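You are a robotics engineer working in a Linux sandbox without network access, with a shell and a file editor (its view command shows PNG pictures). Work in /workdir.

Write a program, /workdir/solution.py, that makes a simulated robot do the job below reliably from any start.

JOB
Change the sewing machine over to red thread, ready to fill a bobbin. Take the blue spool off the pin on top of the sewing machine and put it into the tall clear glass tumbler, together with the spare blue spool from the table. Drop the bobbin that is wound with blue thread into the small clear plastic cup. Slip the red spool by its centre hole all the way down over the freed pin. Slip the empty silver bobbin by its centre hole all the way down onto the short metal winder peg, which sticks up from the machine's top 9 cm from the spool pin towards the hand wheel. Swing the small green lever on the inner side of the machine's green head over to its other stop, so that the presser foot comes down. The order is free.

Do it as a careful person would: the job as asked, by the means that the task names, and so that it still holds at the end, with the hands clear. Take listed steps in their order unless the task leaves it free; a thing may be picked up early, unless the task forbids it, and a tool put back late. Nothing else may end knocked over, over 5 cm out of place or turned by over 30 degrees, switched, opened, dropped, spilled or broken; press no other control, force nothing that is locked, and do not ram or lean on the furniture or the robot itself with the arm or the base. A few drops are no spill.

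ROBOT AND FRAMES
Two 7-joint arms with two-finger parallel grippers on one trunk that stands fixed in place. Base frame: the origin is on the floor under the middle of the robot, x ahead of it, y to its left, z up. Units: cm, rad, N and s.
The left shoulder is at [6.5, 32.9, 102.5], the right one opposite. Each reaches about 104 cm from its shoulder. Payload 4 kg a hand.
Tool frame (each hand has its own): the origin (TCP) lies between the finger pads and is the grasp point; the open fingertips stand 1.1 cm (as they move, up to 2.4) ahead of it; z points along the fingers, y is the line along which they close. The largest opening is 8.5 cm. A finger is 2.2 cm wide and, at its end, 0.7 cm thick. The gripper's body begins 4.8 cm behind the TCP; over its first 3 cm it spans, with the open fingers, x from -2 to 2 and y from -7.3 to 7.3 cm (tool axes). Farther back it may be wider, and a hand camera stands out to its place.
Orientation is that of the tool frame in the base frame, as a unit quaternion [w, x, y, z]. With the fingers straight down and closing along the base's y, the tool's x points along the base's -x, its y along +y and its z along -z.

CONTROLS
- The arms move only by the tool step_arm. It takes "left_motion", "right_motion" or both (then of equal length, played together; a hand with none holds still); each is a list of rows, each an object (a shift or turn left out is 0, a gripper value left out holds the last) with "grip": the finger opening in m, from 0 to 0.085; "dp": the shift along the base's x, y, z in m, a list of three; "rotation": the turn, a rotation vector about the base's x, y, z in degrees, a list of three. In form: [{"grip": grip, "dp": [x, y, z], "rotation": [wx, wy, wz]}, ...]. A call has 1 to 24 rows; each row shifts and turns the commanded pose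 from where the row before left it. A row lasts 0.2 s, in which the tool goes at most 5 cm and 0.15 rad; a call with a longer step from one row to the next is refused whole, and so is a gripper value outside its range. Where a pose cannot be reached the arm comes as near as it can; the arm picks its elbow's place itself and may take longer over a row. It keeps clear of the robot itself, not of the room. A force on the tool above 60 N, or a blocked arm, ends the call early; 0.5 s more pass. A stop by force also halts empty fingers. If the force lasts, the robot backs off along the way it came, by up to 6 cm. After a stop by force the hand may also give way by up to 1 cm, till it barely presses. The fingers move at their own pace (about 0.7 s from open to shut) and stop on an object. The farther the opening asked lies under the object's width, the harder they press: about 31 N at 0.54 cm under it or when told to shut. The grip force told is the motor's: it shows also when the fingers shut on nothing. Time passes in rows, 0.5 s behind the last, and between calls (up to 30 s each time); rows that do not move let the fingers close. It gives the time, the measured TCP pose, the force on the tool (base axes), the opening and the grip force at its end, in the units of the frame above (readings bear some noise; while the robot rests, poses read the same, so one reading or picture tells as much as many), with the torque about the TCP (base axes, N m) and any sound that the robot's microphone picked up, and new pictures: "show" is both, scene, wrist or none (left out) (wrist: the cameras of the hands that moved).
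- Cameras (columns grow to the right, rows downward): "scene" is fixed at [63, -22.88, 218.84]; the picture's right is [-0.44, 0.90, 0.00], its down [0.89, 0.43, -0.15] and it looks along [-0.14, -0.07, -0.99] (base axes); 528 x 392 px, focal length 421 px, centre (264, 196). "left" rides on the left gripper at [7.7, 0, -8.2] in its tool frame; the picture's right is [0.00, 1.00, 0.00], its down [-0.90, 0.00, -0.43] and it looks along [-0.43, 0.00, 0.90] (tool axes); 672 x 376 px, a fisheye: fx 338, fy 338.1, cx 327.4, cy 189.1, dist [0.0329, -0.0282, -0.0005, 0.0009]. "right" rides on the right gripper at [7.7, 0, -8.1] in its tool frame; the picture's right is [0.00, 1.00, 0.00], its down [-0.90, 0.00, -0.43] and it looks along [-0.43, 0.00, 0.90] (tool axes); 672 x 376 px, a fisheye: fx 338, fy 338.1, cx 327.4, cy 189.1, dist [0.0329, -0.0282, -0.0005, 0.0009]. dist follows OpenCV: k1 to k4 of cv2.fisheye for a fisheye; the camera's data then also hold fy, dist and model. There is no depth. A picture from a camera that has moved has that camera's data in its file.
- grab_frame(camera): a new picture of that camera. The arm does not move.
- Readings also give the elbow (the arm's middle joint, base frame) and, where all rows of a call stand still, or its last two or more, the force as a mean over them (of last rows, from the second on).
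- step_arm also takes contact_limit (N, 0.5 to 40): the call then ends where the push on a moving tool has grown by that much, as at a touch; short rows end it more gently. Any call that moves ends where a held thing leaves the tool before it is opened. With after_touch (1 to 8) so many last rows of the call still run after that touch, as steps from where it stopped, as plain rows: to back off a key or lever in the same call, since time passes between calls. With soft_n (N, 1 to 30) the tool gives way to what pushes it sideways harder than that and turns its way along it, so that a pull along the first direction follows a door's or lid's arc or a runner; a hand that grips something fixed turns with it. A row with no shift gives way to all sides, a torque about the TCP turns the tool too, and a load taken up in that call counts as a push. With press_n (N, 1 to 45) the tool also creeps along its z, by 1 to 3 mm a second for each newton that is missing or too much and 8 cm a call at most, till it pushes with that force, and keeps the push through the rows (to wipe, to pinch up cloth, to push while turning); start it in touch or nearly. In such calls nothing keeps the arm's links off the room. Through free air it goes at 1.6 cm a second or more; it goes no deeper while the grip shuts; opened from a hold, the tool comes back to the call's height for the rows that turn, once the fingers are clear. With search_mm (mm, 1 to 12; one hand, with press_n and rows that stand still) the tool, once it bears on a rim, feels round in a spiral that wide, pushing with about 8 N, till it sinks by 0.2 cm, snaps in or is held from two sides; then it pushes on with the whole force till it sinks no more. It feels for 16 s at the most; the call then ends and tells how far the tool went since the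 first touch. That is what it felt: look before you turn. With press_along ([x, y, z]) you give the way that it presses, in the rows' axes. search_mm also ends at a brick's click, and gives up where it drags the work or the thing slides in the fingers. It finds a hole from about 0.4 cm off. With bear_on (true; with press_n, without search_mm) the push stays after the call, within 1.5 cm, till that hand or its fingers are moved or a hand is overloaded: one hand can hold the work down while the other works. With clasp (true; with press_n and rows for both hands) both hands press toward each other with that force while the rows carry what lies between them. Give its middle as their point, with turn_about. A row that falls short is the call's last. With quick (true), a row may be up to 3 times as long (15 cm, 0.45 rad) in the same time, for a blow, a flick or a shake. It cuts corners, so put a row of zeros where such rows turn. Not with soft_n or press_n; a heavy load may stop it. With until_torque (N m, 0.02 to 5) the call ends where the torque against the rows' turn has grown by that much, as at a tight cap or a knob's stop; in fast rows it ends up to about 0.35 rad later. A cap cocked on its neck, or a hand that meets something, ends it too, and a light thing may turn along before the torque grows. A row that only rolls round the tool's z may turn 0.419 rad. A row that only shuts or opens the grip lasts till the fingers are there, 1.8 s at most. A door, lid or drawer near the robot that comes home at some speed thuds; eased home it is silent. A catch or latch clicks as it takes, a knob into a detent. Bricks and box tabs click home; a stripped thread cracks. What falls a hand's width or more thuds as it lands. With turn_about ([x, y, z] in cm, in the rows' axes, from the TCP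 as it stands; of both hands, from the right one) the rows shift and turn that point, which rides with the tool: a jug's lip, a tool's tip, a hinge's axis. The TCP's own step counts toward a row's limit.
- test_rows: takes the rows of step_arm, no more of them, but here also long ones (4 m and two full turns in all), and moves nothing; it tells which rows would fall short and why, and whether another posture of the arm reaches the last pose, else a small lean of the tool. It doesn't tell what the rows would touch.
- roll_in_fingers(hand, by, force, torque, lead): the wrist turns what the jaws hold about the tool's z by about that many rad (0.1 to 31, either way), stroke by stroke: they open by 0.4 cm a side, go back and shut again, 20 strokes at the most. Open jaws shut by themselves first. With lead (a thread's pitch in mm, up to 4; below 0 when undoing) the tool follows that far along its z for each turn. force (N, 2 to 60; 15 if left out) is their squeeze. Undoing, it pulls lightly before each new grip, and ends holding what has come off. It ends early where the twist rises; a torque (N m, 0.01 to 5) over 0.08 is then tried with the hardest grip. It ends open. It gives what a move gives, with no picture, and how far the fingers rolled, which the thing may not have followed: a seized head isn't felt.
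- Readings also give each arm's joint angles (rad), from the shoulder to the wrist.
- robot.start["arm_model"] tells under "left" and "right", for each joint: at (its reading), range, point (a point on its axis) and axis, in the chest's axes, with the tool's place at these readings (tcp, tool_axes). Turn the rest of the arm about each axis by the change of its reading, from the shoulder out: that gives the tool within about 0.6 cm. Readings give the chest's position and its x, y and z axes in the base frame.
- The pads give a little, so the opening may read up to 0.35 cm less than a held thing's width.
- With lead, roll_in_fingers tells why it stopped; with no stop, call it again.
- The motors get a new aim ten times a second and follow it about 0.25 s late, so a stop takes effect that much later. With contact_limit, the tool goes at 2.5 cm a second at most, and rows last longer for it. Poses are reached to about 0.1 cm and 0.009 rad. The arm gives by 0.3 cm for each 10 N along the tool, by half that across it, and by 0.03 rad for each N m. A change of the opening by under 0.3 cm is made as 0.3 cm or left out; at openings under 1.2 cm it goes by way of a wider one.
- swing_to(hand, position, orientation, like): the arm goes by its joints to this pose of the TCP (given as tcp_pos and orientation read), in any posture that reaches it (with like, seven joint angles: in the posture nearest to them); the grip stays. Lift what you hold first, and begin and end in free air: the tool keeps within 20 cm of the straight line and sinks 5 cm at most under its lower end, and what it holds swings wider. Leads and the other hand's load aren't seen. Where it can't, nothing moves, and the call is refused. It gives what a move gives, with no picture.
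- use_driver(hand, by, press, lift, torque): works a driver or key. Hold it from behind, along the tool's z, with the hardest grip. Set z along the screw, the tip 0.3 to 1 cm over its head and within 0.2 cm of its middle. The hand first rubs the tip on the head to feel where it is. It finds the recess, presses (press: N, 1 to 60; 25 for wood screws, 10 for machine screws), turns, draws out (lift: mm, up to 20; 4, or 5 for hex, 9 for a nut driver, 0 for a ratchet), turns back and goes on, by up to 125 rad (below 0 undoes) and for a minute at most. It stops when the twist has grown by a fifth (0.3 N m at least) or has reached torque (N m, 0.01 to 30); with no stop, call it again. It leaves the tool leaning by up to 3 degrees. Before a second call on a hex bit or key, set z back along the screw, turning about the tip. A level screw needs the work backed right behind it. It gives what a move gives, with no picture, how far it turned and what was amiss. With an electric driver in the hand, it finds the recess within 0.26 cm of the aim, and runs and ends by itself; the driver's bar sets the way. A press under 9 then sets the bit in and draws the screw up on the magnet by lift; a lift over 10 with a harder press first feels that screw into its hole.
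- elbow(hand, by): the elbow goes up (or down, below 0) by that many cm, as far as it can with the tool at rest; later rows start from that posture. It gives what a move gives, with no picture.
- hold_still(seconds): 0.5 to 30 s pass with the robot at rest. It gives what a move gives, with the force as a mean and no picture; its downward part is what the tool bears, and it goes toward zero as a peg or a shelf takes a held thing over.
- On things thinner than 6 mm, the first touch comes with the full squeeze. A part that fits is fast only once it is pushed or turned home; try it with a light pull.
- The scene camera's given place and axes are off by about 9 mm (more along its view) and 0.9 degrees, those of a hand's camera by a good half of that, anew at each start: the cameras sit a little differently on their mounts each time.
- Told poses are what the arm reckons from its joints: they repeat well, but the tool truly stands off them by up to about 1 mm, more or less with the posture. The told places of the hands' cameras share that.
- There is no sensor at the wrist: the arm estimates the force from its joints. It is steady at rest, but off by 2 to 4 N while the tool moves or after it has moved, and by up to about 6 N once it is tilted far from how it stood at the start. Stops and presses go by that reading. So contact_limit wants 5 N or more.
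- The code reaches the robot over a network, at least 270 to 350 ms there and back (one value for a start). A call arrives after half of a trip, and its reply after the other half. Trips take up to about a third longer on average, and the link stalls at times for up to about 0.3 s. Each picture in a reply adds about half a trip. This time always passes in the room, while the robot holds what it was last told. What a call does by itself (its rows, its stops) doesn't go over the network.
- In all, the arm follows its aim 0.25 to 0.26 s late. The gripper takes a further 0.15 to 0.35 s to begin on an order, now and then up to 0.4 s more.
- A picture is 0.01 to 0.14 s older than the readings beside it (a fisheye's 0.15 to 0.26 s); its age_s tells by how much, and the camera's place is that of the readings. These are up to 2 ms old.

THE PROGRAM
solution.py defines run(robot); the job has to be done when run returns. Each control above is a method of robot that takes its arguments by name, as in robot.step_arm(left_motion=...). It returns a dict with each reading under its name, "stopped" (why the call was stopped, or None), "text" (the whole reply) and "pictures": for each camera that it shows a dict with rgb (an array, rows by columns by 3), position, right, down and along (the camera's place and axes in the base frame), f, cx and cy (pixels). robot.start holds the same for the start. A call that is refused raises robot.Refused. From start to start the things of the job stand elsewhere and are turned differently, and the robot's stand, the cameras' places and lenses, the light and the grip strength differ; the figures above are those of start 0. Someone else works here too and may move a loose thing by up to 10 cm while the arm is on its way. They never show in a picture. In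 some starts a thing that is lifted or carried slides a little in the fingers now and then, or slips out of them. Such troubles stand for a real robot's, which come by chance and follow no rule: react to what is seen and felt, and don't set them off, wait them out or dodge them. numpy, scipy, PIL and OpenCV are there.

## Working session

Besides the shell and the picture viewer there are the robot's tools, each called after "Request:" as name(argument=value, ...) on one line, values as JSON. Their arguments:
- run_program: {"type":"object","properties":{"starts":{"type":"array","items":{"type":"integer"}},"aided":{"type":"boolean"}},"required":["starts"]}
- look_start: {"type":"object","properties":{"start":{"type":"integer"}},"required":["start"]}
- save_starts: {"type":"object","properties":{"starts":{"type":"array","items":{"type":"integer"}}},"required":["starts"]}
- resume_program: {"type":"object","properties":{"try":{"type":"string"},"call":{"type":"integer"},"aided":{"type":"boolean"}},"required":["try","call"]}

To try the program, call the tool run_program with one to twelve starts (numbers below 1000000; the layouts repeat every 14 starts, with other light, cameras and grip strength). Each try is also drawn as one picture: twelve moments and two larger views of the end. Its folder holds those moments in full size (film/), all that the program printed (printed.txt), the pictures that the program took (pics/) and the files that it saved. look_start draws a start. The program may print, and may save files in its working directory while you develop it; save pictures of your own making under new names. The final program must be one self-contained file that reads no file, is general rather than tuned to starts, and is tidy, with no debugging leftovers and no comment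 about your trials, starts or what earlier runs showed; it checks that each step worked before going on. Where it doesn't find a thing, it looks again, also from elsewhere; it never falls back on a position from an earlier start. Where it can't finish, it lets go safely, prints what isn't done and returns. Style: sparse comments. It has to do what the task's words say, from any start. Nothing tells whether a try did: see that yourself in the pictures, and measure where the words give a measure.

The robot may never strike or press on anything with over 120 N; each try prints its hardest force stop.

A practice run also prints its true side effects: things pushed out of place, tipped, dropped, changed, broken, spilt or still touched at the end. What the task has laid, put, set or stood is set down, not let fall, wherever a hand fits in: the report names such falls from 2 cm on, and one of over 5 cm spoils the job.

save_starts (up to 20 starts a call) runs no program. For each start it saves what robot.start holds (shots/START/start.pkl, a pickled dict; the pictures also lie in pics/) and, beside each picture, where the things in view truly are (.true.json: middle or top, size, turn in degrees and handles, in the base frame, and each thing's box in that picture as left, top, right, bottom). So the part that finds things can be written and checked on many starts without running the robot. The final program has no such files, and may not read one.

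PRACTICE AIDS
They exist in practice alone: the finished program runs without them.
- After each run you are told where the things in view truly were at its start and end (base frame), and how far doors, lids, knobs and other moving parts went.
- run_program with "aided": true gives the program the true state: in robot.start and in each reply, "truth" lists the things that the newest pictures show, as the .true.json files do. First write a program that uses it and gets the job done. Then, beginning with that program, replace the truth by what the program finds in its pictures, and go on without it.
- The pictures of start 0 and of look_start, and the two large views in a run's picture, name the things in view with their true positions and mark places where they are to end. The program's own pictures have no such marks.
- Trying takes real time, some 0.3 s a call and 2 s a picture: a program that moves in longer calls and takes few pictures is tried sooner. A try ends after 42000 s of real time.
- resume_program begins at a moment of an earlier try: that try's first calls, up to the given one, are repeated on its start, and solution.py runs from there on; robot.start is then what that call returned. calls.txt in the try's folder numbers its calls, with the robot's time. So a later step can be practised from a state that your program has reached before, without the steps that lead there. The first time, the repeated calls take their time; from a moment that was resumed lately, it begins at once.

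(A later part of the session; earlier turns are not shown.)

View /workdir/dev/z.png

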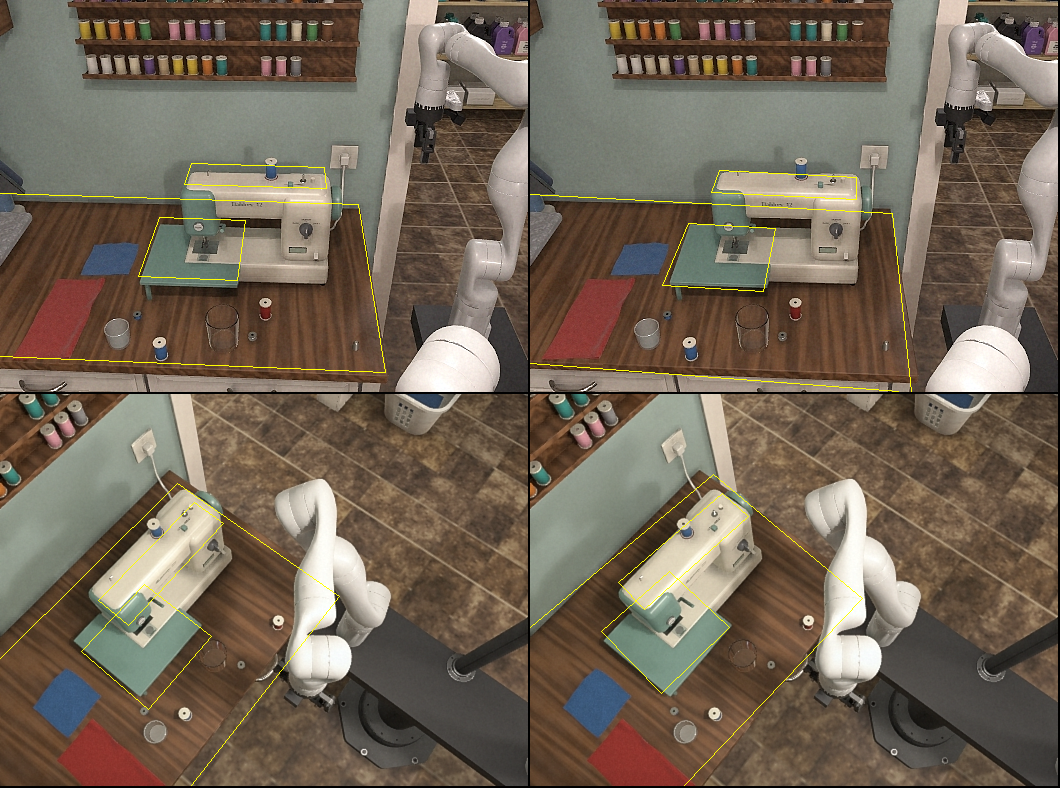

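```bash
cd /workdir/dev; ls; ls parts; cat mk.sh; cat parts/00_head.py
```

```text
a1.py
a2.py
a3.py
a4.py
a5.py
a6.py
a7.py
a8.py
b1.py
b2.py
b3.py
b4.py
c1.py
c2.py
c3.py
c4.py
c5.py
c6.py
cal4.py
cam.py
d1.py
d10.py
d11.py
d12.py
d13.py
d14.py
d15.py
d2.py
d3.py
d4.py
d5.py
d6.py
d7.py
d8.py
d9.py
e1.py
e2.py
e3.py
e4.py
e5.py
e6.py
e7.py
e8.py
e9.py
ed.py
f1.py
f2.py
f3.py
f4.py
g1.py
g2.py
g3.py
g4.py
g5.py
geo.py
grid.py
k1.py
leg.py
lev.py
lib.py
m0.png
m1.png
m2.png
m3.png
mf.py
mk.sh
mont.py
moves.py
p1.py
p2.py
p3.py
parts
parts_018
parts_021
parts_026
parts_032
parts_old
plan.py
proto13.py
rep.sh
rows.pkl
short.py
sol_035.py
truth.py
truth.txt
tum.py
z.png
z2.png
z3.png
z4.png
00_head.py
10_pic.py
20_kin.py
25_see.py
27_eyes.py
30_arm.py
40_job.py
90_dev.py
base.py
ex1.py
t_ex.py
t_job.py
t_lie.py
t_lie2.py
t_slip.py
t_spin.py
t_tray.py
#!/bin/bash
cd /workdir/dev/parts
cat 00_head.py 10_pic.py 20_kin.py 25_see.py 27_eyes.py 30_arm.py 40_job.py > /workdir/solution.py
for extra in "$@"; do cat $extra.py >> /workdir/solution.py; done
cd /workdir; python3 -c "import ast,sys;exec(compile(open('solution.py').read(),'s','exec'),{'__name__':'__main__'})" && wc -l solution.py
"""Change the sewing machine over to red thread. Lengths are in cm, angles in rad.

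Places are given in the base frame, or in the machine frame: its origin is on the floor under the
spool pin, x runs toward the green head, y toward the operator and z up.
"""
from contextlib import suppress
from dataclasses import dataclass, field, replace
from functools import partial
from itertools import product

import cv2
import numpy as np
from scipy import ndimage
from scipy.optimize import least_squares
from scipy.spatial.transform import Rotation

rad = np.radians
UP = np.array([0.0, 0.0, 1.0])
AZIMUTHS = rad(np.arange(0, 360, 15))
CAMERA_PLACE = np.array([7.7, 0, -8.2])

TABLE_Z, TRAVEL_Z = 80.0, 90.0
TABLE_AREA = (-27, 62, 5, 41)
LEVELS = [(TABLE_Z, (-27, 62, -26, 41)), (87.5, (-16, 35, -7, 20)), (109.0, (-15, 23, -4, 9))]
OUT_OF_THE_WAY = [(-16, 20, 82), (6, 10, 89), (4, 2, 111), (42, 6, 82), (4, -16, 82)]
TABLE_BOX, WALL_BOX = (-28, 125, -28, 40, 60, TABLE_Z), (-28, 200, -28, -27, 0, 300)
MACHINE_BOXES = {
    'bed': (-16, 23.5, -6.5, 10.5, 80, 87.5),
    'tray': (8, 34, -7, 19, 86.4, 87.5),
    'front leg': (31.7, 33.3, 16.8, 18.4, 80, 87),
    'back leg': (31.7, 33.3, -6.4, -4.8, 80, 87),
    'column': (-16, -3.5, -5.5, 9.7, 80, 108.6),
    'arm': (-14, 22, -3, 7.3, 101, 109),
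    'head': (13.6, 23, -3.5, 8.4, 95, 108.6),
    'wheel': (-19, -16, -2.7, 6.7, 97.8, 107.2),
    'controls': (-13.5, -7, 9, 12.3, 88.5, 101.5),
    'button': (17.5, 20.5, 8, 9.8, 97, 100),
    'slider': (-6, -4.4, 4.2, 5.8, 109, 110.5),
    'post': (-11.5, -10.5, 1.5, 2.5, 109, 110.3),
    'guide': (16, 17.3, -0.6, 0.6, 109, 110.6),
    'lever': (12, 13.1, 5.5, 11.3, 94, 99.4),
    'pin': (-0.3, 0.3, -0.3, 0.3, 109, 113.5),
    'peg': (-8.8, -8.2, 1.7, 2.3, 109, 111.3),
}
ROOM_BOXES = [TABLE_BOX, (-200, 200, -60, -27, 0, 300), (-20, 200, -60, -21, 124, 300),
              (-26, -14, -28, -5, 80, 105), (72, 125, -28, 40, 80, 125), (-23, -21, 31, 33, 80, 82.2)]
ROBOT_BOXES = [(-11, 16, -47, 47, 0, 75), (-10, -2, -4, 4, 0, 250)]
TRAY_FRONT, TRAY_EDGE, TRAY_UNDERSIDE = 19.0, 87.0, 86.5
TRAY_HUE = np.array([-0.19, 0, -0.11])
PIN_FOOT, PIN_TOP = np.array([0, 0, 109.1]), 113.5
PEG_FOOT, PEG_TOP = np.array([-8.5, 2, 109.4]), 111.25
SLIDER_TOP = np.array([-5.2, 4.9, 110.4])
LEVER_PIVOT, LEVER_LENGTH, LEVER_RADIUS = np.array([12.55, 6, 97]), 5.25, 0.45
LEVER_UP, LEVER_DOWN = rad(20.5), rad(-29.5)


@dataclass(frozen=True)
class Kind:
    """A round thing. Reels have a hole and a core between two flanges; a vessel's rim shows dark or bright."""
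    name: str
    radius: float
    height: float
    least_fit: float
    least_fit_lying: float = 0.58
    hole: float = 0.0
    core: float = 0.0
    flange: float = 0.0
    rim: float = 0.0
    rim_shade: int = 0


RED_SPOOL = Kind('red spool', 1.55, 5.0, 0.5, hole=0.38, core=1.36, flange=0.2)
BLUE_SPOOL = replace(RED_SPOOL, name='blue spool')
BLUE_BOBBIN = Kind('blue bobbin', 1.05, 1.15, 0.5, hole=0.32, core=0.9, flange=0.1)
EMPTY_BOBBIN = replace(BLUE_BOBBIN, name='empty bobbin', core=0.42, least_fit_lying=0.45)
TUMBLER = Kind('tumbler', 4.0, 9.2, 0.4, rim=3.82, rim_shade=-1)
CUP = Kind('cup', 3.0, 5.2, 0.5, rim=2.9, rim_shade=1)
FELT = Kind('spool pin', 1.75, 0.1, 0.5)
WINDER = Kind('winder peg', 0.85, 0.4, 0.4, flange=0.4)
TUMBLER_FLOOR, TUMBLER_INSIDE = 81.2, ([81.5, 89.2], [3.17, 3.63])
FIRST_LEAN = rad(8)


class Trouble(Exception):
    """A step did not work."""


class NoWay(Trouble):
    """No clear way leads there."""


def unit(v):
    return v / (np.linalg.norm(v, axis=-1, keepdims=True) + 1e-12)


def heading(azimuth):
    return np.array([np.cos(azimuth), np.sin(azimuth), 0.0])


def azimuth_of(v):
    return np.arctan2(v[1], v[0])


def turn(vector):
    return Rotation.from_rotvec(vector).as_matrix()


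def turn_between(a, b):
    return Rotation.from_matrix(b @ np.swapaxes(a, -1, -2)).as_rotvec()


def tool_axes(azimuth, tilt):
    """Fingers tilted from straight down toward the azimuth, with the camera on top."""
    x = np.cos(tilt) * heading(azimuth) + np.sin(tilt) * UP
    z = np.sin(tilt) * heading(azimuth) - np.cos(tilt) * UP
    return np.column_stack([x, np.cross(z, x), z])
```

```bash
cd /workdir/dev; cat parts/10_pic.py; cat parts/25_see.py
```

```text
# ---------------------------------------------------------------- pictures

class Picture:
    """A camera's picture; mount is the shift and turn by which its told pose is off."""

    def __init__(self, data, mount=np.zeros(6), arm=None):
        self.rgb = data['rgb'].astype(np.float32)
        self.hand, self.load, self.world = arm and (*arm.pose, arm.opening), arm and arm.load, arm and arm.world
        axes = Rotation.from_matrix(np.column_stack([data[k] for k in ('right', 'down', 'along')])).as_matrix()
        self.told = np.array(data['position']), axes
        self.position, self.axes = data['position'] + axes @ mount[:3], axes @ turn(mount[3:])
        self.focal = np.array([data['f'], data.get('fy', data['f'])])
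        self.middle = np.array([data['cx'], data['cy']])
        self.angles = np.linspace(0, 1.4, 1401)
        self.spread = np.tan(self.angles)
        if data.get('model') == 'fisheye':
            self.spread = self.angles * np.polyval([*data['dist'][::-1], 1], self.angles ** 2)

    def distance(self, points):
        return np.linalg.norm(points - self.position, axis=-1)

    def project(self, points):
        local = (points - self.position) @ self.axes
        off = np.hypot(local[..., :1], local[..., 1:2]) + 1e-9
        spread = np.interp(np.arctan2(off, local[..., 2:]), self.angles, self.spread)
        return self.middle + self.focal * local[..., :2] * spread / off

    def frames(self, points):
        pixels = self.project(points)
        return np.all((pixels > 2) & (pixels < np.array(self.rgb.shape[1::-1]) - 3), -1)

    def shows(self, points):
        """Which points lie in the frame and not behind the tray, the camera's own fingers or what they hold."""
        p, r, opening = self.hand
        y, tip = opening / 2, finger_reach(opening)
        fingers = [(-1.1, 1.1, y, y + 0.8, tip - 4, tip), (-0.8, 0.8, y, y + 1.5, tip - 4, tip - 0.6),
                   (-1.9, 1.9, y - 0.2, y + 3.2, -9, tip - 3.6), (-2, 2, 0, 7.3, -9, -4.4)]
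        lengths = np.arange(3, 19, 0.15)
        local = (self.position + unit(points - self.position)[..., None, :] * lengths[:, None] - p) @ r
        blocked = self.load.gap(local) < 0.1 if self.load else False
        local[..., 1] = np.abs(local[..., 1])
        blocked |= box_gap(local, fingers) < 0.06
        blocked = (blocked & (lengths < self.distance(points)[..., None] - 0.1)).any(-1)
        share = (TRAY_UNDERSIDE - points[..., 2]) / (self.position[2] - points[..., 2])
        crossing = points + share[..., None] * (self.position - points)
        blocked |= (share > 0) & (share < 1) & (self.world.off_tray(crossing) == 0)
        return self.frames(points) & ~blocked

    def sample(self, pixels):
        flat = pixels.astype(np.float32).reshape(-1, pixels.shape[-2], 2)
        found = cv2.remap(self.rgb, flat, None, cv2.INTER_LINEAR, borderMode=cv2.BORDER_REPLICATE)
        return found.reshape(*pixels.shape[:-1], 3)

    def colours(self, points):
        """Logarithms of red, green and blue, so that their differences do not depend on the light."""
        return np.log(self.sample(self.project(points)) + 6)


# ---------------------------------------------------------------- finding things

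def ramp(values, low, high):
    return np.clip((values - low) / (high - low), 0, 1)


def level_grid(xs, ys, z):
    return np.stack([*np.meshgrid(xs, ys), np.full((len(ys), len(xs)), z)], -1)


def find_machine(picture, redness):
    """How well a cream top and a green tray on wood fit under this colour cast, and their rough place."""
    xs, ys, near = np.arange(-60, 160.0), np.arange(-160, 160.0), np.arange(-48, 49.0)
    white = np.log(np.percentile(picture.rgb[..., 1], 97) + 6)
    patches = [(109, [(-15, 22, -3, 7)]), (87, [(8, 34, 11, 19), (24, 34, -7, 11)]),
               (TABLE_Z, [(-24, 39, 20, 30), (-24, 7, 12, 20), (35, 39, -10, 20), (-20, 34, -15, -8)])]
    maps = []
    for k, (z, _) in enumerate(patches):
        grid = level_grid(xs, ys, z)
        red, green, _ = np.moveaxis(picture.colours(grid) - [redness, 0, 0], -1, 0)
        pale = ramp(green, white - 0.6, white - 0.3) * ramp(red - green, -0.1, -0.04)
        likeness = (pale, ramp(green - red, 0.04, 0.12), ramp(red - green, 0.08, 0.18))[k]
        maps.append(np.where(picture.frames(grid), np.maximum(likeness, 0.4 * pale), 0.3).astype(np.float32))
    best = (0, None, None)
    for yaw in rad(np.arange(0, 360, 3)):
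        local = level_grid(near, near, 0) @ turn(yaw * UP)
        score = 1
        for likeness, (_, boxes) in zip(maps, patches):
            inside = (box_gap(local, [(*box, -1, 1) for box in boxes]) == 0).astype(np.float32)
            score = score * cv2.filter2D(likeness, -1, inside / inside.sum())
        row, column = np.unravel_index(score.argmax(), score.shape)
        if score.max() > best[0]:
            best = (score.max(), np.array([xs[column], ys[row], 0]), yaw)
    return best


def first_hits(eye, rays, boxes):
    """Which of the boxes each ray meets first, or -1."""
    lengths = (np.reshape(boxes, (-1, 3, 2, 1)) - eye[:, None, None]) / rays.T[:, None]
    enter, leave = lengths.min(2).max(1), lengths.max(2).min(1)
    return np.where((enter < leave).any(0), np.where(enter < leave, enter, np.inf).argmin(0), -1)


def fit_machine(picture, origin, yaw):
    """The place nearby at which table, wall, tray and body split the picture into the most even colours."""
    boxes = [TABLE_BOX, WALL_BOX, *(MACHINE_BOXES[name] for name in ('tray', 'head', 'bed', 'column', 'arm'))]
    points = origin + level_grid(np.arange(-45, 75, 1.1), np.arange(-55, 45, 1.1), TRAY_EDGE) @ turn(-yaw * UP)
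    points += np.random.default_rng(0).uniform(-0.5, 0.5, points.shape)
    points = points[picture.frames(points)]
    rays, colours = points - picture.position, tints(picture, points)

    def unevenness(place):
        axes = turn(place[2] * UP)
        parts = np.minimum(first_hits((picture.position - place * [1, 1, 0]) @ axes, rays @ axes, boxes), 4)
        groups = (colours[parts == part] for part in np.unique(parts))
        return sum(np.minimum(np.linalg.norm(group - np.median(group, 0), axis=1), 0.25).sum() for group in groups)
    best = np.r_[origin[:2], yaw]
    for step in 9 * 0.82 ** np.arange(16):
        best = min(best + step * np.array(list(product((0, -1, 1), repeat=3))) * [1, 1, 0.03], key=unevenness)
    return best * [1, 1, 0], best[2]


def tray_hues(picture, world):
    """The colours, relative to their green, of points on the tray that are in view."""
    grid = level_grid(np.arange(11, 32, 2.0), np.arange(-3, 17, 3.0), TRAY_EDGE).reshape(-1, 3)
    points = world.to_base(grid[(grid[:, 0] > 26) | (grid[:, 1] > 13)] + 0.5 * UP)
    return [colour - colour[1] for point, colour, shown in zip(points, picture.colours(points), picture.shows(points))
            if shown and not world.hides(point, picture.position)]


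def colour_cast(hues):
    """By how much a camera's colours are off; the redder half of the samples may have missed the tray."""
    if len(hues) < 8:
        return np.zeros(3)
    greener = sorted(hues, key=lambda hue: hue[0])[:len(hues) // 2]
    return np.clip(np.median(greener, 0) - TRAY_HUE, -0.15, 0.15)


def spokes_of(thing, eye):
    """The thing's axis turned toward the eye, and directions round it, starting toward the eye."""
    view = eye - thing.centre
    axis = thing.axis if view @ thing.axis > 0 else -thing.axis
    facing = unit(np.cross(axis, np.cross(view, axis) + 1e-4))
    angles = np.linspace(0, 2 * np.pi, 48, endpoint=False)[:, None]
    return axis, np.cos(angles) * facing + np.sin(angles) * np.cross(axis, facing)


def past_top(thing, axis, points, eye):
    """Which points the eye sees beside the thing's near end."""
    end = thing.centre + axis * (thing.kind.height / 2 - thing.kind.flange)
    share = ((end - points) @ axis) / ((eye - points) @ axis)
    crossing = points + share[:, None] * (eye - points)
    return (share > 1) | (np.linalg.norm(crossing - end, axis=1) > thing.kind.radius + 0.12)


def outline(thing, eye):
    """Points on the edges that the eye sees of the thing, the edges' directions there, and weights."""
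    kind = thing.kind
    axis, spokes = spokes_of(thing, eye)
    round_it, end = np.cross(axis, spokes), axis * kind.height / 2
    near, far, lip = thing.centre + end, thing.centre - end, kind.flange * axis
    facing = spokes @ (eye - thing.centre) > kind.radius
    ring = near + (kind.rim or kind.radius) * spokes - facing[:, None] * lip
    if not kind.hole:
        return ring, round_it, np.ones(len(spokes))
    open_end = unit(eye - near) @ axis > 0.3
    parts = [(ring, round_it, facing | open_end),
             (near + kind.hole * spokes, round_it, np.full(len(spokes), 0.7 * open_end))]
    lower = [(far + kind.radius * spokes, round_it, 0.6 * facing),
             (far + lip + kind.core * spokes, round_it, 0.6 * facing)]
    grazing = kind.core / max(spokes[0] @ (eye - thing.centre), kind.core)
    for sign in (-1, 1):
        side = grazing * spokes[0] + sign * np.sqrt(1 - grazing ** 2) * round_it[0]
        line = np.linspace(far + 2 * lip, near - 2 * lip, int(3 * kind.height)) + kind.core * side
        lower.append((line, np.tile(axis, (len(line), 1)), np.full(len(line), 0.6 * (grazing < 1))))
    parts += [(points, along, weights * past_top(thing, axis, points, eye)) for points, along, weights in lower]
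    return tuple(np.concatenate(column) for column in zip(*parts))


def settle(picture, thing, freedoms, inertia=0.01):
    """Fits the thing's outline to the picture, and tells from 0 to 1 how well it fits.

    Each row of freedoms is a shift and a turn by which the thing may be off either way.
    """
    freedoms = np.array(freedoms, float)
    grid = np.stack(np.meshgrid(*[np.linspace(-1, 1, 9)] * len(freedoms)), -1).reshape(-1, len(freedoms))
    thing, moved, fit = replace(thing), np.zeros(len(freedoms)), 0.0
    for scale in (1, 0.4, 0.15, 0.05, 0.02):
        points, along, weights = outline(thing, picture.position)
        keep = (weights > 0) & picture.shows(points)
        if weights[keep].sum() < 0.12 * weights.sum():
            return thing, 0.0
        points, along, weights = points[keep], along[keep], weights[keep] / weights[keep].sum()
        pixels = picture.project(points)
        across = unit(picture.project(points + 0.01 * along) - pixels) @ [[0, 1], [-1, 0]]
        nudges = freedoms[:, None, :3] + np.cross(freedoms[:, None, 3:], points - thing.centre)
        effect = np.sum((picture.project(points + 0.01 * nudges) - pixels) * across, -1) * 100 * scale
        blur = max(0.8, np.abs(effect).max() / 7)
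        span = np.ceil(np.abs(effect).sum(0).max() + 4 * blur)
        profile = picture.sample(pixels[:, None] + np.arange(-span, span + 0.1, 0.25)[:, None] * across[:, None])
        if thing.kind.rim:
            blur = max(blur, 0.1 * picture.focal[0] / picture.distance(thing.top))
            bend = ndimage.gaussian_filter1d(profile.mean(-1), 4 * blur, order=2) * (4 * blur) ** 2
            contrast = 3 * np.maximum(-thing.kind.rim_shade * bend, 0)
        else:
            slope = ndimage.gaussian_filter1d(profile, 4 * blur, 1, order=1) * 4 * blur
            contrast = np.linalg.norm(2 * slope - slope.mean(-1, keepdims=True), axis=-1)
        match = contrast / (contrast + 2 + 0.08 * profile.mean((1, 2))[:, None])
        at = 4 * (grid @ effect + span)
        rows, left = np.arange(len(points)), at.astype(int)
        fits = (match[rows, left] + (at - left) * np.diff(match)[rows, left]) @ weights
        best = np.argmax(fits - inertia * np.sum((moved + scale * grid) ** 2, 1))
        step, moved, fit = scale * grid[best] @ freedoms, moved + scale * grid[best], fits[best]
        thing.centre, thing.axis = thing.centre + step[:3], turn(step[3:]) @ thing.axis
    return thing, float(fit)


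def sliding(distance):
    return distance * np.eye(6)[:2]


def settle_lying(picture, kind, place):
    """Fits a reel that lies on its side near a place, whichever way it points."""
    freedoms = [*sliding(0.5 * kind.radius), np.r_[0, 0, 0, 0.25 * UP]]
    fitted = [settle(picture, Thing(kind, place, heading(a)), freedoms) for a in AZIMUTHS[:12]]
    return max(fitted, key=lambda pair: pair[1])


def ring_places(picture, world, radius, z, area):
    """Likely middles of level circles within an area of the machine frame, best first."""
    grid = world.to_base(level_grid(np.arange(*area[:2], 0.1), np.arange(*area[2:], 0.1), z))
    down, right = np.gradient(cv2.GaussianBlur(picture.colours(grid), (0, 0), 0.8), axis=(0, 1))
    slope = right + 1j * down
    usable = picture.frames(grid) & (picture.distance(grid) < min(52, 2.8 * (picture.position[2] - z)))
    grain = usable * (slope ** 2).sum(-1) / ((np.abs(slope) ** 2).sum(-1) + 0.025 ** 2)
    near = 0.1 * np.arange(-int(10 * radius) - 4, int(10 * radius) + 5)
    offsets = near + 1j * near[:, None]
    ring = np.exp(-0.5 * ((np.abs(offsets) - radius) / 0.12) ** 2)
    kernel = ring * np.exp(2j * np.angle(offsets)) / ring.sum()
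    score = sum(cv2.filter2D(part(grain), -1, part(kernel)) for part in (np.real, np.imag))
    peaks = (score == ndimage.maximum_filter(score, 15)) & (score > 0.3)
    return grid[peaks][np.argsort(-score[peaks])]


def area_round(world, point, reach):
    x, y, _ = world.to_machine(point)
    return x - reach, x + reach, y - reach, y + reach


def end_colour(picture, thing):
    axis, spokes = spokes_of(thing, picture.position)
    near = thing.centre + axis * thing.kind.height / 2
    return np.median(picture.colours(near + 0.68 * thing.kind.radius * spokes), 0)


def is_there(picture, thing, fit):
    """Whether the fitted outline is a real thing; a standing reel has to show a pale end with a hole in it."""
    kind = thing.kind
    axis, spokes = spokes_of(thing, picture.position)
    near = thing.centre + axis * kind.height / 2
    if fit < thing.least_fit or picture.shows(near + kind.radius * spokes).mean() < 0.55:
        return False
    if not thing.upright:
        return picture.shows(outline(thing, picture.position)[0]).mean() > 0.7
    if not kind.hole:
        return True
    face = end_colour(picture, thing)
    hole = np.percentile(picture.colours(near + 0.5 * kind.hole * spokes), 30, axis=0)
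    return abs(face[0] - face[1]) < 0.16 and face[2] - face[0] < 0.15 and (face - hole).max() > 0.25


def fits_in_place(picture, thing):
    return settle(picture, thing, sliding(0.25))[1] >= thing.least_fit


def is_gone(picture, thing):
    """Whether enough of the thing's place is in view to tell that it is not there."""
    return picture.shows(outline(thing, picture.position)[0]).mean() > 0.18 and not fits_in_place(picture, thing)


def tints(picture, points):
    """Colours in which shadows count little."""
    colours = picture.colours(points)
    return colours - 0.75 * colours.mean(-1, keepdims=True)


def is_alone(picture, thing):
    """Whether the ground all round the thing is of one colour."""
    ring = thing.centre + 2.2 * thing.kind.radius * np.array([heading(a) for a in AZIMUTHS])
    shown, ground = picture.shows(ring), tints(picture, ring)
    if shown.mean() < 0.6:
        return False
    return np.percentile(np.linalg.norm(ground[shown] - np.median(ground[shown], 0), axis=1), 90) < 0.11


def kind_by_thread(picture, thing):
    """Which spool or bobbin it is, or None where its thread is not in plain view."""
    kind, eye = thing.kind, picture.position
    if not kind.hole:
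        return kind
    axis, spokes = spokes_of(thing, eye)
    lengths = np.linspace(-1, 1, 9)[:, None, None] * (kind.height / 2 - kind.flange - 0.15)
    side = (thing.centre + lengths * axis + 0.87 * kind.radius * spokes[np.arange(-5, 6)]).reshape(-1, 3)
    side = side[past_top(thing, axis, side, eye) & picture.shows(side)]
    is_spool = kind.height == RED_SPOOL.height
    end_on = unit(eye - thing.centre) @ axis > (0.96 if is_spool else 0.87)
    if end_on or len(side) < 15 or picture.distance(thing.centre) > 47:
        return None
    red, green, blue = np.median(picture.colours(side), 0)
    if is_spool:
        return BLUE_SPOOL if blue - red > 0.15 else RED_SPOOL if red - green > 0.55 else None
    if not thing.upright:
        bare = blue - red < -0.15 and is_alone(picture, thing)
        return BLUE_BOBBIN if blue - red > 0.15 else EMPTY_BOBBIN if bare else None
    face = end_colour(picture, thing)
    bluer = blue - red - (face[2] - face[0])
    return BLUE_BOBBIN if bluer > 0.27 else EMPTY_BOBBIN if bluer < 0.1 else None


def standing(picture, world, kind, level, area, margin=0.08):
    """Things of this shape that stand on a level and fit with a margin to spare, best first."""
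    found = []
    for top in ring_places(picture, world, kind.rim or kind.radius, level + kind.height, area)[:8]:
        thing, fit = settle(picture, standing_on(kind, top - kind.height * UP), sliding(0.3))
        if is_there(picture, thing, fit - margin):
            found.append((fit, thing))
    return [thing for _, thing in sorted(found, key=lambda pair: -pair[0])]


def odd_places(picture, world, radius, z, area):
    """Places in plain view on a level that stand out from their surroundings, best first."""
    grid = world.to_base(level_grid(np.arange(*area[:2], 0.2), np.arange(*area[2:], 0.2), z))
    middle = cv2.GaussianBlur(tints(picture, grid), (0, 0), 3.5 * radius)
    round_it = [np.roll(middle, np.rint(13 * radius * heading(a)[:2]).astype(int), (0, 1)) for a in AZIMUTHS[::3]]
    score = np.min(np.linalg.norm(round_it - middle, axis=-1), 0) * picture.frames(grid) * (picture.distance(grid) < 42)
    peaks = (score == ndimage.maximum_filter(score, 15)) & (score > 0.05)
    places = grid[peaks][np.argsort(-score[peaks])]
    return [place for place in places[picture.shows(places)] if not world.hides(place, picture.position)]


def lying(picture, world, kind, level, area):
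    """Reels of this shape that lie on their side on a level, best first."""
    found = []
    for place in odd_places(picture, world, kind.radius, level + 0.87 * kind.radius, area)[:7]:
        thing, fit = settle_lying(picture, kind, place)
        if fit > 0.58 and is_there(picture, thing, fit) and kind_by_thread(picture, thing):
            found.append((fit, thing))
    return [thing for _, thing in sorted(found, key=lambda pair: -pair[0])]


def share_of(picture, points, channel, least):
    """The share of the points at which green (1) or blue (2) outweighs red."""
    colours = picture.colours(points)
    return np.mean(picture.shows(points) & (colours[:, channel] - colours[:, 0] > least))


def floor_of(vessel, height):
    """Points that fill the vessel's inside at a height."""
    grid = level_grid(*[np.linspace(-0.62, 0.62, 41) * vessel.kind.radius] * 2, 0).reshape(-1, 3)
    return vessel.foot + height * UP + grid[np.linalg.norm(grid, axis=1) < 0.62 * vessel.kind.radius]


def holds_bobbin(picture, cup):
    """Whether a bobbin's hole or thread shows dark against the cup's pale floor."""
    points = floor_of(cup, 1.2)
    red = picture.colours(points)[:, 0]
    return np.mean(picture.shows(points) & (red < np.median(red) - 0.6)) > 0.004


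def find_pin_and_winder(picture, world):
    """The spool on the pin and the winder, which is told from other marks by the green slider beside it."""
    for spool in standing(picture, world, BLUE_SPOOL, PIN_FOOT[2], (-11, 11, -11, 11), margin=0):
        for top in ring_places(picture, world, WINDER.radius, PEG_FOOT[2], area_round(world, spool.centre, 11))[:12]:
            guess = World()
            guess.align(spool.centre, top)
            slider = guess.to_base(SLIDER_TOP + 0.3 * np.array([heading(a) for a in AZIMUTHS]))
            fits = np.linalg.norm(guess.to_base(PEG_FOOT) - top) < 0.7 and np.cos(guess.yaw - world.yaw) > 0.7
            if fits and share_of(picture, slider, 1, 0.06) > 0.6:
                return spool, standing_on(WINDER, top - WINDER.height * UP)
    return None


def heading_error(picture, world):
    """How far the machine is turned from its believed heading, by the tray's front edge; 0 if that is not in view."""
    xs, ys = np.arange(16, 33.0), TRAY_FRONT + np.arange(-2, 2, 0.05)
    from_front = world.to_machine(picture.position)[1] > TRAY_FRONT
    grid = world.to_base(level_grid(xs, ys, TRAY_UNDERSIDE if from_front else TRAY_EDGE))
    green = picture.colours(grid) @ [-1, 1, 0]
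    usable = picture.shows(grid[[0, -1]]).all(0) & (picture.distance(grid[0]) < 45)
    usable &= green[:8].mean(0) - green[-8:].mean(0) > 0.2
    errors = (ys[ndimage.gaussian_filter1d(green, 3, 0, order=1).argmin(0)] - TRAY_FRONT) / xs
    error = np.median(errors[usable]) if usable.any() else 0.0
    return error if np.sum(usable & (np.abs(errors - error) < 0.005)) >= 8 else 0.0


def lever_is_down(picture, world):
    """Whether the lever's outer part shows green against the bed where it lies at its lower stop."""
    lever = turn([LEVER_DOWN, 0, 0]) @ [0, LEVER_LENGTH, 0]
    points = LEVER_PIVOT + np.linspace(0.68, 0.84, 9)[:, None] * lever
    bed, *lines = (picture.colours(world.to_base(points + [x, 0, 0])) @ [-1, 1, 0] for x in (-1.7, -0.35, 0, 0.35))
    return any(np.mean(line > np.median(bed) + 0.08) > 0.7 for line in lines)
```

```bash
cd /workdir/dev; cat parts/27_eyes.py; cat parts/20_kin.py
```

```text
# ---------------------------------------------------------------- keeping track

MOUNT_SPREAD = np.array([0.5, 0.5, 0.5, 0.009, 0.009, 0.009])
FARTHEST_MOVE = 12.0


@dataclass
class Sighting:
    """The ray to a thing's top in the camera's own axes, with the camera's told pose."""
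    camera: int
    position: np.ndarray
    axes: np.ndarray
    ray: np.ndarray
    z: float


def landings(sightings):
    """A function that gives, for the cameras' mounts, where the rays meet their levels and how long they are."""
    camera, position, axes, ray, z = map(np.array, zip(*(vars(sighting).values() for sighting in sightings)))

    def land(mounts):
        eye = position + np.einsum('nij,nj->ni', axes, mounts[camera, :3])
        way = np.einsum('nij,njk,nk->ni', axes, turn(mounts[:, 3:])[camera], ray)
        length = (z - eye[:, 2]) / way[:, 2]
        return (eye + length[:, None] * way)[:, :2], length
    return land


class Eyes:
    """Keeps the world up to date from the hand cameras, and learns their mounts and colour casts."""

    def __init__(self, link, world):
        self.link, self.world = link, world
        self.mounts, self.hues, self.tracks, self.calibrated = np.zeros((2, 6)), ([], []), [], set()
        self.loose, self.fixed, self.seen, self.unnamed = [], [], [], []

    def ignore(self, thing):
        self.loose = [other for other in self.loose if other is not thing]
        self.fixed = [other for other in self.fixed if other is not thing]

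    def take(self, arm):
        picture, hues = Picture(self.link.frame(arm.side), self.mounts[arm.index], arm), self.hues[arm.index]
        hues += tray_hues(picture, self.world)
        picture.rgb /= np.exp(colour_cast(hues))
        return picture

    def look(self, arm):
        """Takes a picture and follows the load, the things on the machine and the loose things in it."""
        picture, world, self.seen, self.unnamed = self.take(arm), self.world, [], []
        if arm.load:
            self.fit_load(picture, arm)
        for thing in self.fixed + [thing for thing in self.loose if thing in world.things]:
            self.confirm(picture, arm, thing)
        for shape in (TUMBLER, CUP, RED_SPOOL, BLUE_BOBBIN):
            missing = [thing for thing in self.loose if thing.kind.radius == shape.radius and thing not in self.seen]
            for found in standing(picture, world, shape, TABLE_Z, TABLE_AREA) if missing else []:
                self.claim(picture, arm, found, [thing for thing in missing if thing not in self.seen])
        for thing, finder, (level, area) in product(self.loose, (standing, lying), LEVELS):
            if thing.kind.hole and thing.centre is not None and thing not in world.things:
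                for found in finder(picture, world, thing.kind, level, area):
                    self.claim(picture, arm, found, [thing] * (thing not in self.seen))
        self.calibrate()
        if arm in self.calibrated:
            world.yaw += 0.7 * heading_error(picture, world)
        return picture

    def leeway(self, picture, arm, thing):
        return 0.4 + picture.distance(thing.top) * (0.01 if arm in self.calibrated else 0.04)

    def confirm(self, picture, arm, thing):
        if picture.distance(thing.top) > 52 or self.world.hides(thing.top, picture.position, (thing,)):
            return
        if thing.upright:
            found, fit = settle(picture, thing, sliding(self.leeway(picture, arm, thing) / 1.5))
        else:
            found, fit = settle_lying(picture, thing.kind, thing.centre)
        if is_there(picture, found, fit) and kind_by_thread(picture, found) in (None, thing.kind):
            self.record(picture, arm, thing, found)

    def claim(self, picture, arm, found, missing):
        """Takes what was found for a missing thing that has been moved or had no known place."""
        kind, world = kind_by_thread(picture, found), self.world
        through = found.top + [[0], [2]] * unit(found.top - picture.position)
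        known = [thing for thing in world.things if thing not in missing] + self.unnamed
        if world.hides(found.top, picture.position, missing) or any(thing.gap(through).min() < 0.5 for thing in known):
            return
        shifts = {thing: thing.apart(found) if thing in world.things else FARTHEST_MOVE for thing in missing}
        suited = [thing for thing in missing if (kind == thing.kind if kind else shifts[thing] < FARTHEST_MOVE)]
        if not suited:
            self.unnamed += [found] * (kind is None)
            return
        thing = min(suited, key=shifts.get)
        if shifts[thing] > 1.5 * self.leeway(picture, arm, found) or not thing.upright:
            too_far = thing.kind.rim and shifts[thing] > FARTHEST_MOVE
            if thing in world.things and (too_far or fits_in_place(picture, thing)):
                return
            world.place(thing, found)
        for other in missing:
            if other is not thing and shifts[other] < found.kind.radius:
                world.forget(other)
        self.record(picture, arm, thing, found)

    def record(self, picture, arm, thing, found):
        self.seen.append(thing)
        if not found.upright:
            self.world.place(thing, found)
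            return
        if not thing.track:
            self.tracks.append(thing.track)
        ray = unit(found.top - picture.position) @ picture.axes
        thing.track.append(Sighting(arm.index, *picture.told, ray, found.top[2]))

    def calibrate(self):
        """Finds the mounts for which all rays to the same thing meet, and places the things by them."""
        tracks = [track for track in self.tracks if len(track) > 1]
        if tracks:
            land = landings(sum(tracks, []))
            owner = np.repeat(np.arange(len(tracks)), [len(track) for track in tracks])
            places, length = land(self.mounts)
            spread = np.hypot(0.04, 0.0015 * length)[:, None]

            def misses(x):
                off = land(x[:12].reshape(2, 6) * MOUNT_SPREAD)[0] - x[12:].reshape(-1, 2)[owner]
                return np.r_[(off / spread).ravel(), x[:12]]
            first_places = places[np.searchsorted(owner, range(len(tracks)))]
            first = np.r_[(self.mounts / MOUNT_SPREAD).ravel(), first_places.ravel()]
            self.mounts = least_squares(misses, first, loss='soft_l1', max_nfev=30).x[:12].reshape(2, 6) * MOUNT_SPREAD
        for thing in self.fixed + self.world.things:
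            if thing.track:
                places, length = landings(thing.track)(self.mounts)
                # The arm's own error changes with its posture, so the latest sighting counts most.
                weights = 1 / np.hypot(0.002 * length, np.r_[np.full(len(length) - 1, 0.15), 0]) ** 2
                thing.centre = np.r_[np.average(places, 0, weights), thing.centre[2]]

    def fit_load(self, picture, arm, proof=0.07):
        """Measures how the load sits in the fingers; a slide along its axis or a tilt has to fit better by proof."""
        p, r = arm.pose
        held, picture.load = arm.load.carried_by(p, r), None
        forward = np.cross(r[:, 1], held.axis)
        sideways = [np.r_[0.4 * held.kind.radius * forward, 0, 0, 0], np.r_[0.2 * r[:, 1], 0, 0, 0]]
        slide_and_tilt = [np.r_[0.6 * held.axis, 0, 0, 0], np.r_[0, 0, 0, 0.2 * r[:, 1]]]
        found, fit = settle(picture, held, sideways)
        slid, better = settle(picture, held, sideways + slide_and_tilt)
        if better > fit + proof:
            found, fit = slid, better
        if fit > 0.4:
            arm.load = found.seen_from(p, r)
        picture.load = arm.load

    def inside(self, picture, vessel, kind, floor):
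        """The reels that stand in a vessel."""
        area = area_round(self.world, vessel.centre, vessel.kind.radius + 1)
        found = standing(picture, self.world, kind, floor, area, margin=0)
        room = vessel.kind.radius - kind.radius
        return [thing for thing in found if np.linalg.norm((thing.centre - vessel.centre)[:2]) < room]


# ---------------------------------------------------------------- shapes and kinematics

PAD_SPHERES = 16


def finger_reach(opening):
    """How far the fingertips stand ahead of the TCP."""
    return np.sqrt(5.75 ** 2 - (opening / 2 - 0.57) ** 2) - 3.3


def hand_spheres(opening):
    """The hand as rows of x, y, z, radius in the tool frame, the pads first; the radii include a margin."""
    y, tip = opening / 2, finger_reach(opening)
    half = [(x, y + 0.35, tip - back, 0.42) for x in (-0.75, 0.75) for back in (0.35, 1.3, 2.3)]
    half += [(0, y + 0.9, tip - 1.3, 0.65), (0, y + 1.1, tip - 2.3, 0.8)]
    half += [(x, y + out, tip - back, 0.85) for x in (-0.7, 0.7) for out, back in ((0.8, 3.4), (1.6, 4.4))]
    knuckle = np.linspace([y + 2.5, tip - 5.3], [5.65 + 0.15 * y, -6.3 - 0.55 * y], 4)
    half += [(x, *place, 0.85) for x in (-0.7, 0.7) for place in knuckle]
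    half += [(0, 4.3, -7.6, 2.0)] + [(x, y + 0.8, tip - 4.5, 0.8) for x in (-1.35, 1.35)] + [(0, y / 2 + 1, -5, 2.4)]
    half += [(8.4, 1.8, -10.3, 2.8), (6.3, 2.3, -16.3, 3.2)]
    middle = [(0, 0, -9.5, 4.6), (-3.8, 0, -10.6, 3.2)] + [(0, 0, z, 5.3) for z in (-14, -19, -25)]
    pads = np.array(half[:8])
    return np.vstack([pads, pads * [1, -1, 1, 1], half[8:], np.array(half[8:]) * [1, -1, 1, 1], middle])


def finger_edges(opening):
    """Points on the outer edges of one finger, in the tool frame."""
    y, tip = opening / 2, finger_reach(opening)
    back = np.arange(0, 8, 0.1)
    edges = [(np.interp(back, [3.8, 3.9], [1.1, 1.35]), np.interp(back, [3.8, 4.7], [0.72, 3])),
             (np.interp(back, [3.8, 3.9], [0.75, 1.35]), np.interp(back, [0.5, 0.6, 3.9, 4.7], [0.72, 1.42, 1.42, 3]))]
    return np.vstack([np.column_stack([sign * x, y + out, tip - back]) for x, out in edges for sign in (-1, 1)])


def box_gap(points, boxes):
    boxes = np.asarray(boxes, np.float32)
    gap = np.full(points.shape[:-1], np.inf, np.float32)
    x, y, z = np.moveaxis(points.astype(np.float32), -1, 0)
    for box in boxes:
        square = 0
        for v, low, high in zip((x, y, z), box[0::2], box[1::2]):
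            square = square + np.maximum(np.maximum(low - v, v - high), 0) ** 2
        gap = np.minimum(gap, square)
    return np.sqrt(gap)


def segment_gap(points, a, b):
    along = np.clip(np.sum((points - a) * (b - a), -1) / np.sum((b - a) ** 2, -1), 0, 1)
    return np.linalg.norm(points - a - along[..., None] * (b - a), axis=-1)


def glide(p0, r0, p1, r1, shift=4.0, angle=0.14):
    """Poses along straight moves, the first left out; a leading batch axis stays in front."""
    spin = turn_between(r0, r1)
    n = int(np.ceil(max(np.linalg.norm(p1 - p0, axis=-1).max() / shift,
                        np.linalg.norm(spin, axis=-1).max() / angle, 1)))
    shares = np.arange(1, n + 1) / n
    return (np.stack([p0 + s * (p1 - p0) for s in shares], -2),
            np.stack([turn(s * spin) @ r0 for s in shares], -3))


class Chain:
    """Kinematics of one arm, for many postures at once."""

    def __init__(self, model, chest):
        self.low, self.high = np.array(model['range']).T
        self.points, self.axes = np.array(model['point']) + chest, unit(np.array(model['axis']))
        self.tcp = np.array(model['tcp']) + chest
        self.tool = Rotation.from_matrix(np.array(model['tool_axes']).T).as_matrix()
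        stretched = self.forward(-np.array([model['at']]))
        self.tcp, self.tool, self.points, self.axes = (part[0] for part in stretched)
        self.shoulder = self.points[1]

    def forward(self, q):
        """TCP, tool axes, joint points and joint axes."""
        r, t = np.tile(np.eye(3), (len(q), 1, 1)), np.zeros((len(q), 3))
        points, axes = [], []
        for point, axis, angle in zip(self.points, self.axes, q.T):
            points.append(r @ point + t)
            axes.append(r @ axis)
            k = np.cross(np.eye(3), axis)
            r = r @ (np.eye(3) + np.sin(angle)[:, None, None] * k + (1 - np.cos(angle))[:, None, None] * (k @ k))
            t = points[-1] - r @ point
        return r @ self.tcp + t, r @ self.tool, np.stack(points, 1), np.stack(axes, 1)

    def follow(self, q, p, r, rounds=2):
        """Least joint motion to the poses, as the robot makes it, and what is left of the way."""
        for _ in range(rounds):
            tcp, tool, points, axes = self.forward(q)
            error = np.hstack([(p - tcp) / 30, np.cross(tool, r, axis=-2).sum(-1) / 2])
            jac = np.concatenate([np.cross(axes, tcp[:, None] - points) / 30, axes], 2)
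            gram = np.swapaxes(jac, 1, 2) @ jac + 1e-4 * np.eye(6)
            step = (jac @ np.linalg.solve(gram, error[..., None]))[..., 0]
            q = q + step / np.maximum(1, np.abs(step).max(1, keepdims=True) / 0.4)
        return q, np.linalg.norm(error, axis=1)

    def postures(self, p, r):
        """Postures with the elbow up for each pose, and the pose that each belongs to."""
        upper, fore = np.diff(self.points[[1, 3, 5], 2])
        swivels = rad(np.arange(-75, 76, 15))
        owner = np.repeat(np.arange(len(p)), len(swivels))
        swivel = np.tile(swivels, len(p))[:, None]
        line = p[owner] - (self.tcp[2] - self.points[5, 2]) * r[owner, :, 2] - self.shoulder
        span = np.linalg.norm(line, axis=1, keepdims=True)
        keep = (span[:, 0] > 26) & (span[:, 0] < upper + fore - 0.2)
        owner, swivel, line, span = owner[keep], swivel[keep], line[keep], span[keep]
        if not len(owner):
            return np.zeros((0, 7)), owner
        along = (upper ** 2 - fore ** 2 + span ** 2) / (2 * span)
        side = unit(np.cross(UP, line))
        out = np.cos(swivel) * np.cross(unit(line), side) + np.sin(swivel) * side
        elbow = along * unit(line) + np.sqrt(upper ** 2 - along ** 2) * out
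        a, b = unit(elbow), unit(line - elbow)
        hinge = unit(np.cross(a, b))
        top = Rotation.from_matrix(np.stack([np.cross(hinge, a), hinge, a], 2))
        low = np.stack([np.cross(hinge, b), hinge, b], 1)
        wrist = Rotation.from_matrix(low @ r[owner] @ self.tool.T)
        bend = np.arccos(np.sum(a * b, 1, keepdims=True))
        both = [[e, e * [1, -1, 1] + [np.pi, 0, np.pi]] for e in (top.as_euler('ZYZ'), wrist.as_euler('ZYZ'))]
        q = np.vstack([np.hstack([s, bend, w]) for s in both[0] for w in both[1]])
        q = (q * np.sign(self.axes.sum(1)) + np.pi) % (2 * np.pi) - np.pi
        owner = np.tile(owner, 4)
        keep = self.slack(q) > 0
        q, miss = self.follow(q[keep], p[owner[keep]], r[owner[keep]], 4)
        return q[miss < 0.01], owner[keep][miss < 0.01]

    def slack(self, q):
        """How far the joints stay from their ends and the elbow from being straight."""
        return np.minimum(np.minimum(q - self.low, self.high - q).min(-1) - 0.08, q[..., 3] - 0.3)

    @staticmethod
    def link_spheres(points):
        shoulder, elbow, wrist = points[:, 1], points[:, 3], points[:, 5]
        centres = [shoulder + s * (elbow - shoulder) for s in np.linspace(0.2, 1, 6)]
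        centres += [elbow + s * (wrist - elbow) for s in np.linspace(0.25, 1, 4)]
        return np.stack(centres, 1), np.array([7, 7, 7, 7, 7, 8.5, 6.5, 6.5, 6.5, 7])


@dataclass(eq=False)
class Thing:
    kind: Kind
    centre: np.ndarray = None
    axis: np.ndarray = field(default_factory=UP.copy)
    track: list = field(default_factory=list)

    @property
    def upright(self):
        return abs(self.axis[2]) > 0.9

    @property
    def least_fit(self):
        return self.kind.least_fit if self.upright else self.kind.least_fit_lying

    @property
    def top(self):
        return self.centre + self.axis * self.kind.height / 2

    @property
    def foot(self):
        return self.centre - self.axis * self.kind.height / 2

    def gap(self, points):
        along = (points - self.centre) @ self.axis
        across = np.linalg.norm(points - self.centre - along[..., None] * self.axis, axis=-1)
        return np.hypot(np.maximum(np.abs(along) - self.kind.height / 2, 0), np.maximum(across - self.kind.radius, 0))

    def apart(self, other):
        return np.linalg.norm(self.centre - other.centre)

    def carried_by(self, p, r):
        return Thing(self.kind, p + r @ self.centre, r @ self.axis)

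    def seen_from(self, p, r):
        return Thing(self.kind, (self.centre - p) @ r, self.axis @ r)


def standing_on(kind, foot):
    return Thing(kind, foot + kind.height / 2 * UP)


class World:
    """Where the machine and the loose things are believed to be; doubt is how far off the machine may be."""

    def __init__(self):
        self.origin, self.yaw, self.doubt, self.things = np.zeros(3), 0.0, 0.0, []

    @property
    def axes(self):
        return turn(self.yaw * UP)

    def to_base(self, points):
        return np.asarray(points, float) @ self.axes.T + self.origin

    def to_machine(self, points):
        return (points - self.origin) @ self.axes

    def align(self, pin, peg):
        self.origin = pin * [1, 1, 0]
        self.yaw = azimuth_of(peg - pin) - azimuth_of(PEG_FOOT)

    def forget(self, thing):
        self.things = [other for other in self.things if other is not thing]

    def place(self, thing, found):
        self.forget(thing)
        self.things.append(thing)
        thing.centre, thing.axis, thing.track = found.centre, found.axis, []

    def gap(self, points, skip=()):
        boxes = ROOM_BOXES + [box for name, box in MACHINE_BOXES.items() if name not in skip]
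        gap = box_gap(self.to_machine(points), boxes) - self.doubt
        low = points[..., 2] < 125
        near, rest = points[low], gap[low]
        for thing in self.things:
            if thing not in skip:
                rest = np.minimum(rest, thing.gap(near))
        gap[low] = rest
        return gap

    def off_tray(self, points):
        """How far the points lie from the tray, seen from above."""
        return box_gap(self.to_machine(points) * [1, 1, 0] + TRAY_EDGE * UP, [MACHINE_BOXES['tray']])

    def hides(self, point, eye, skip=()):
        line = point + unit(eye - point) * np.arange(1.5, np.linalg.norm(eye - point), 0.5)[:, None]
        return bool(np.any(self.gap(line, ('pin', 'peg', *skip)) + self.doubt <= 1e-3))
```

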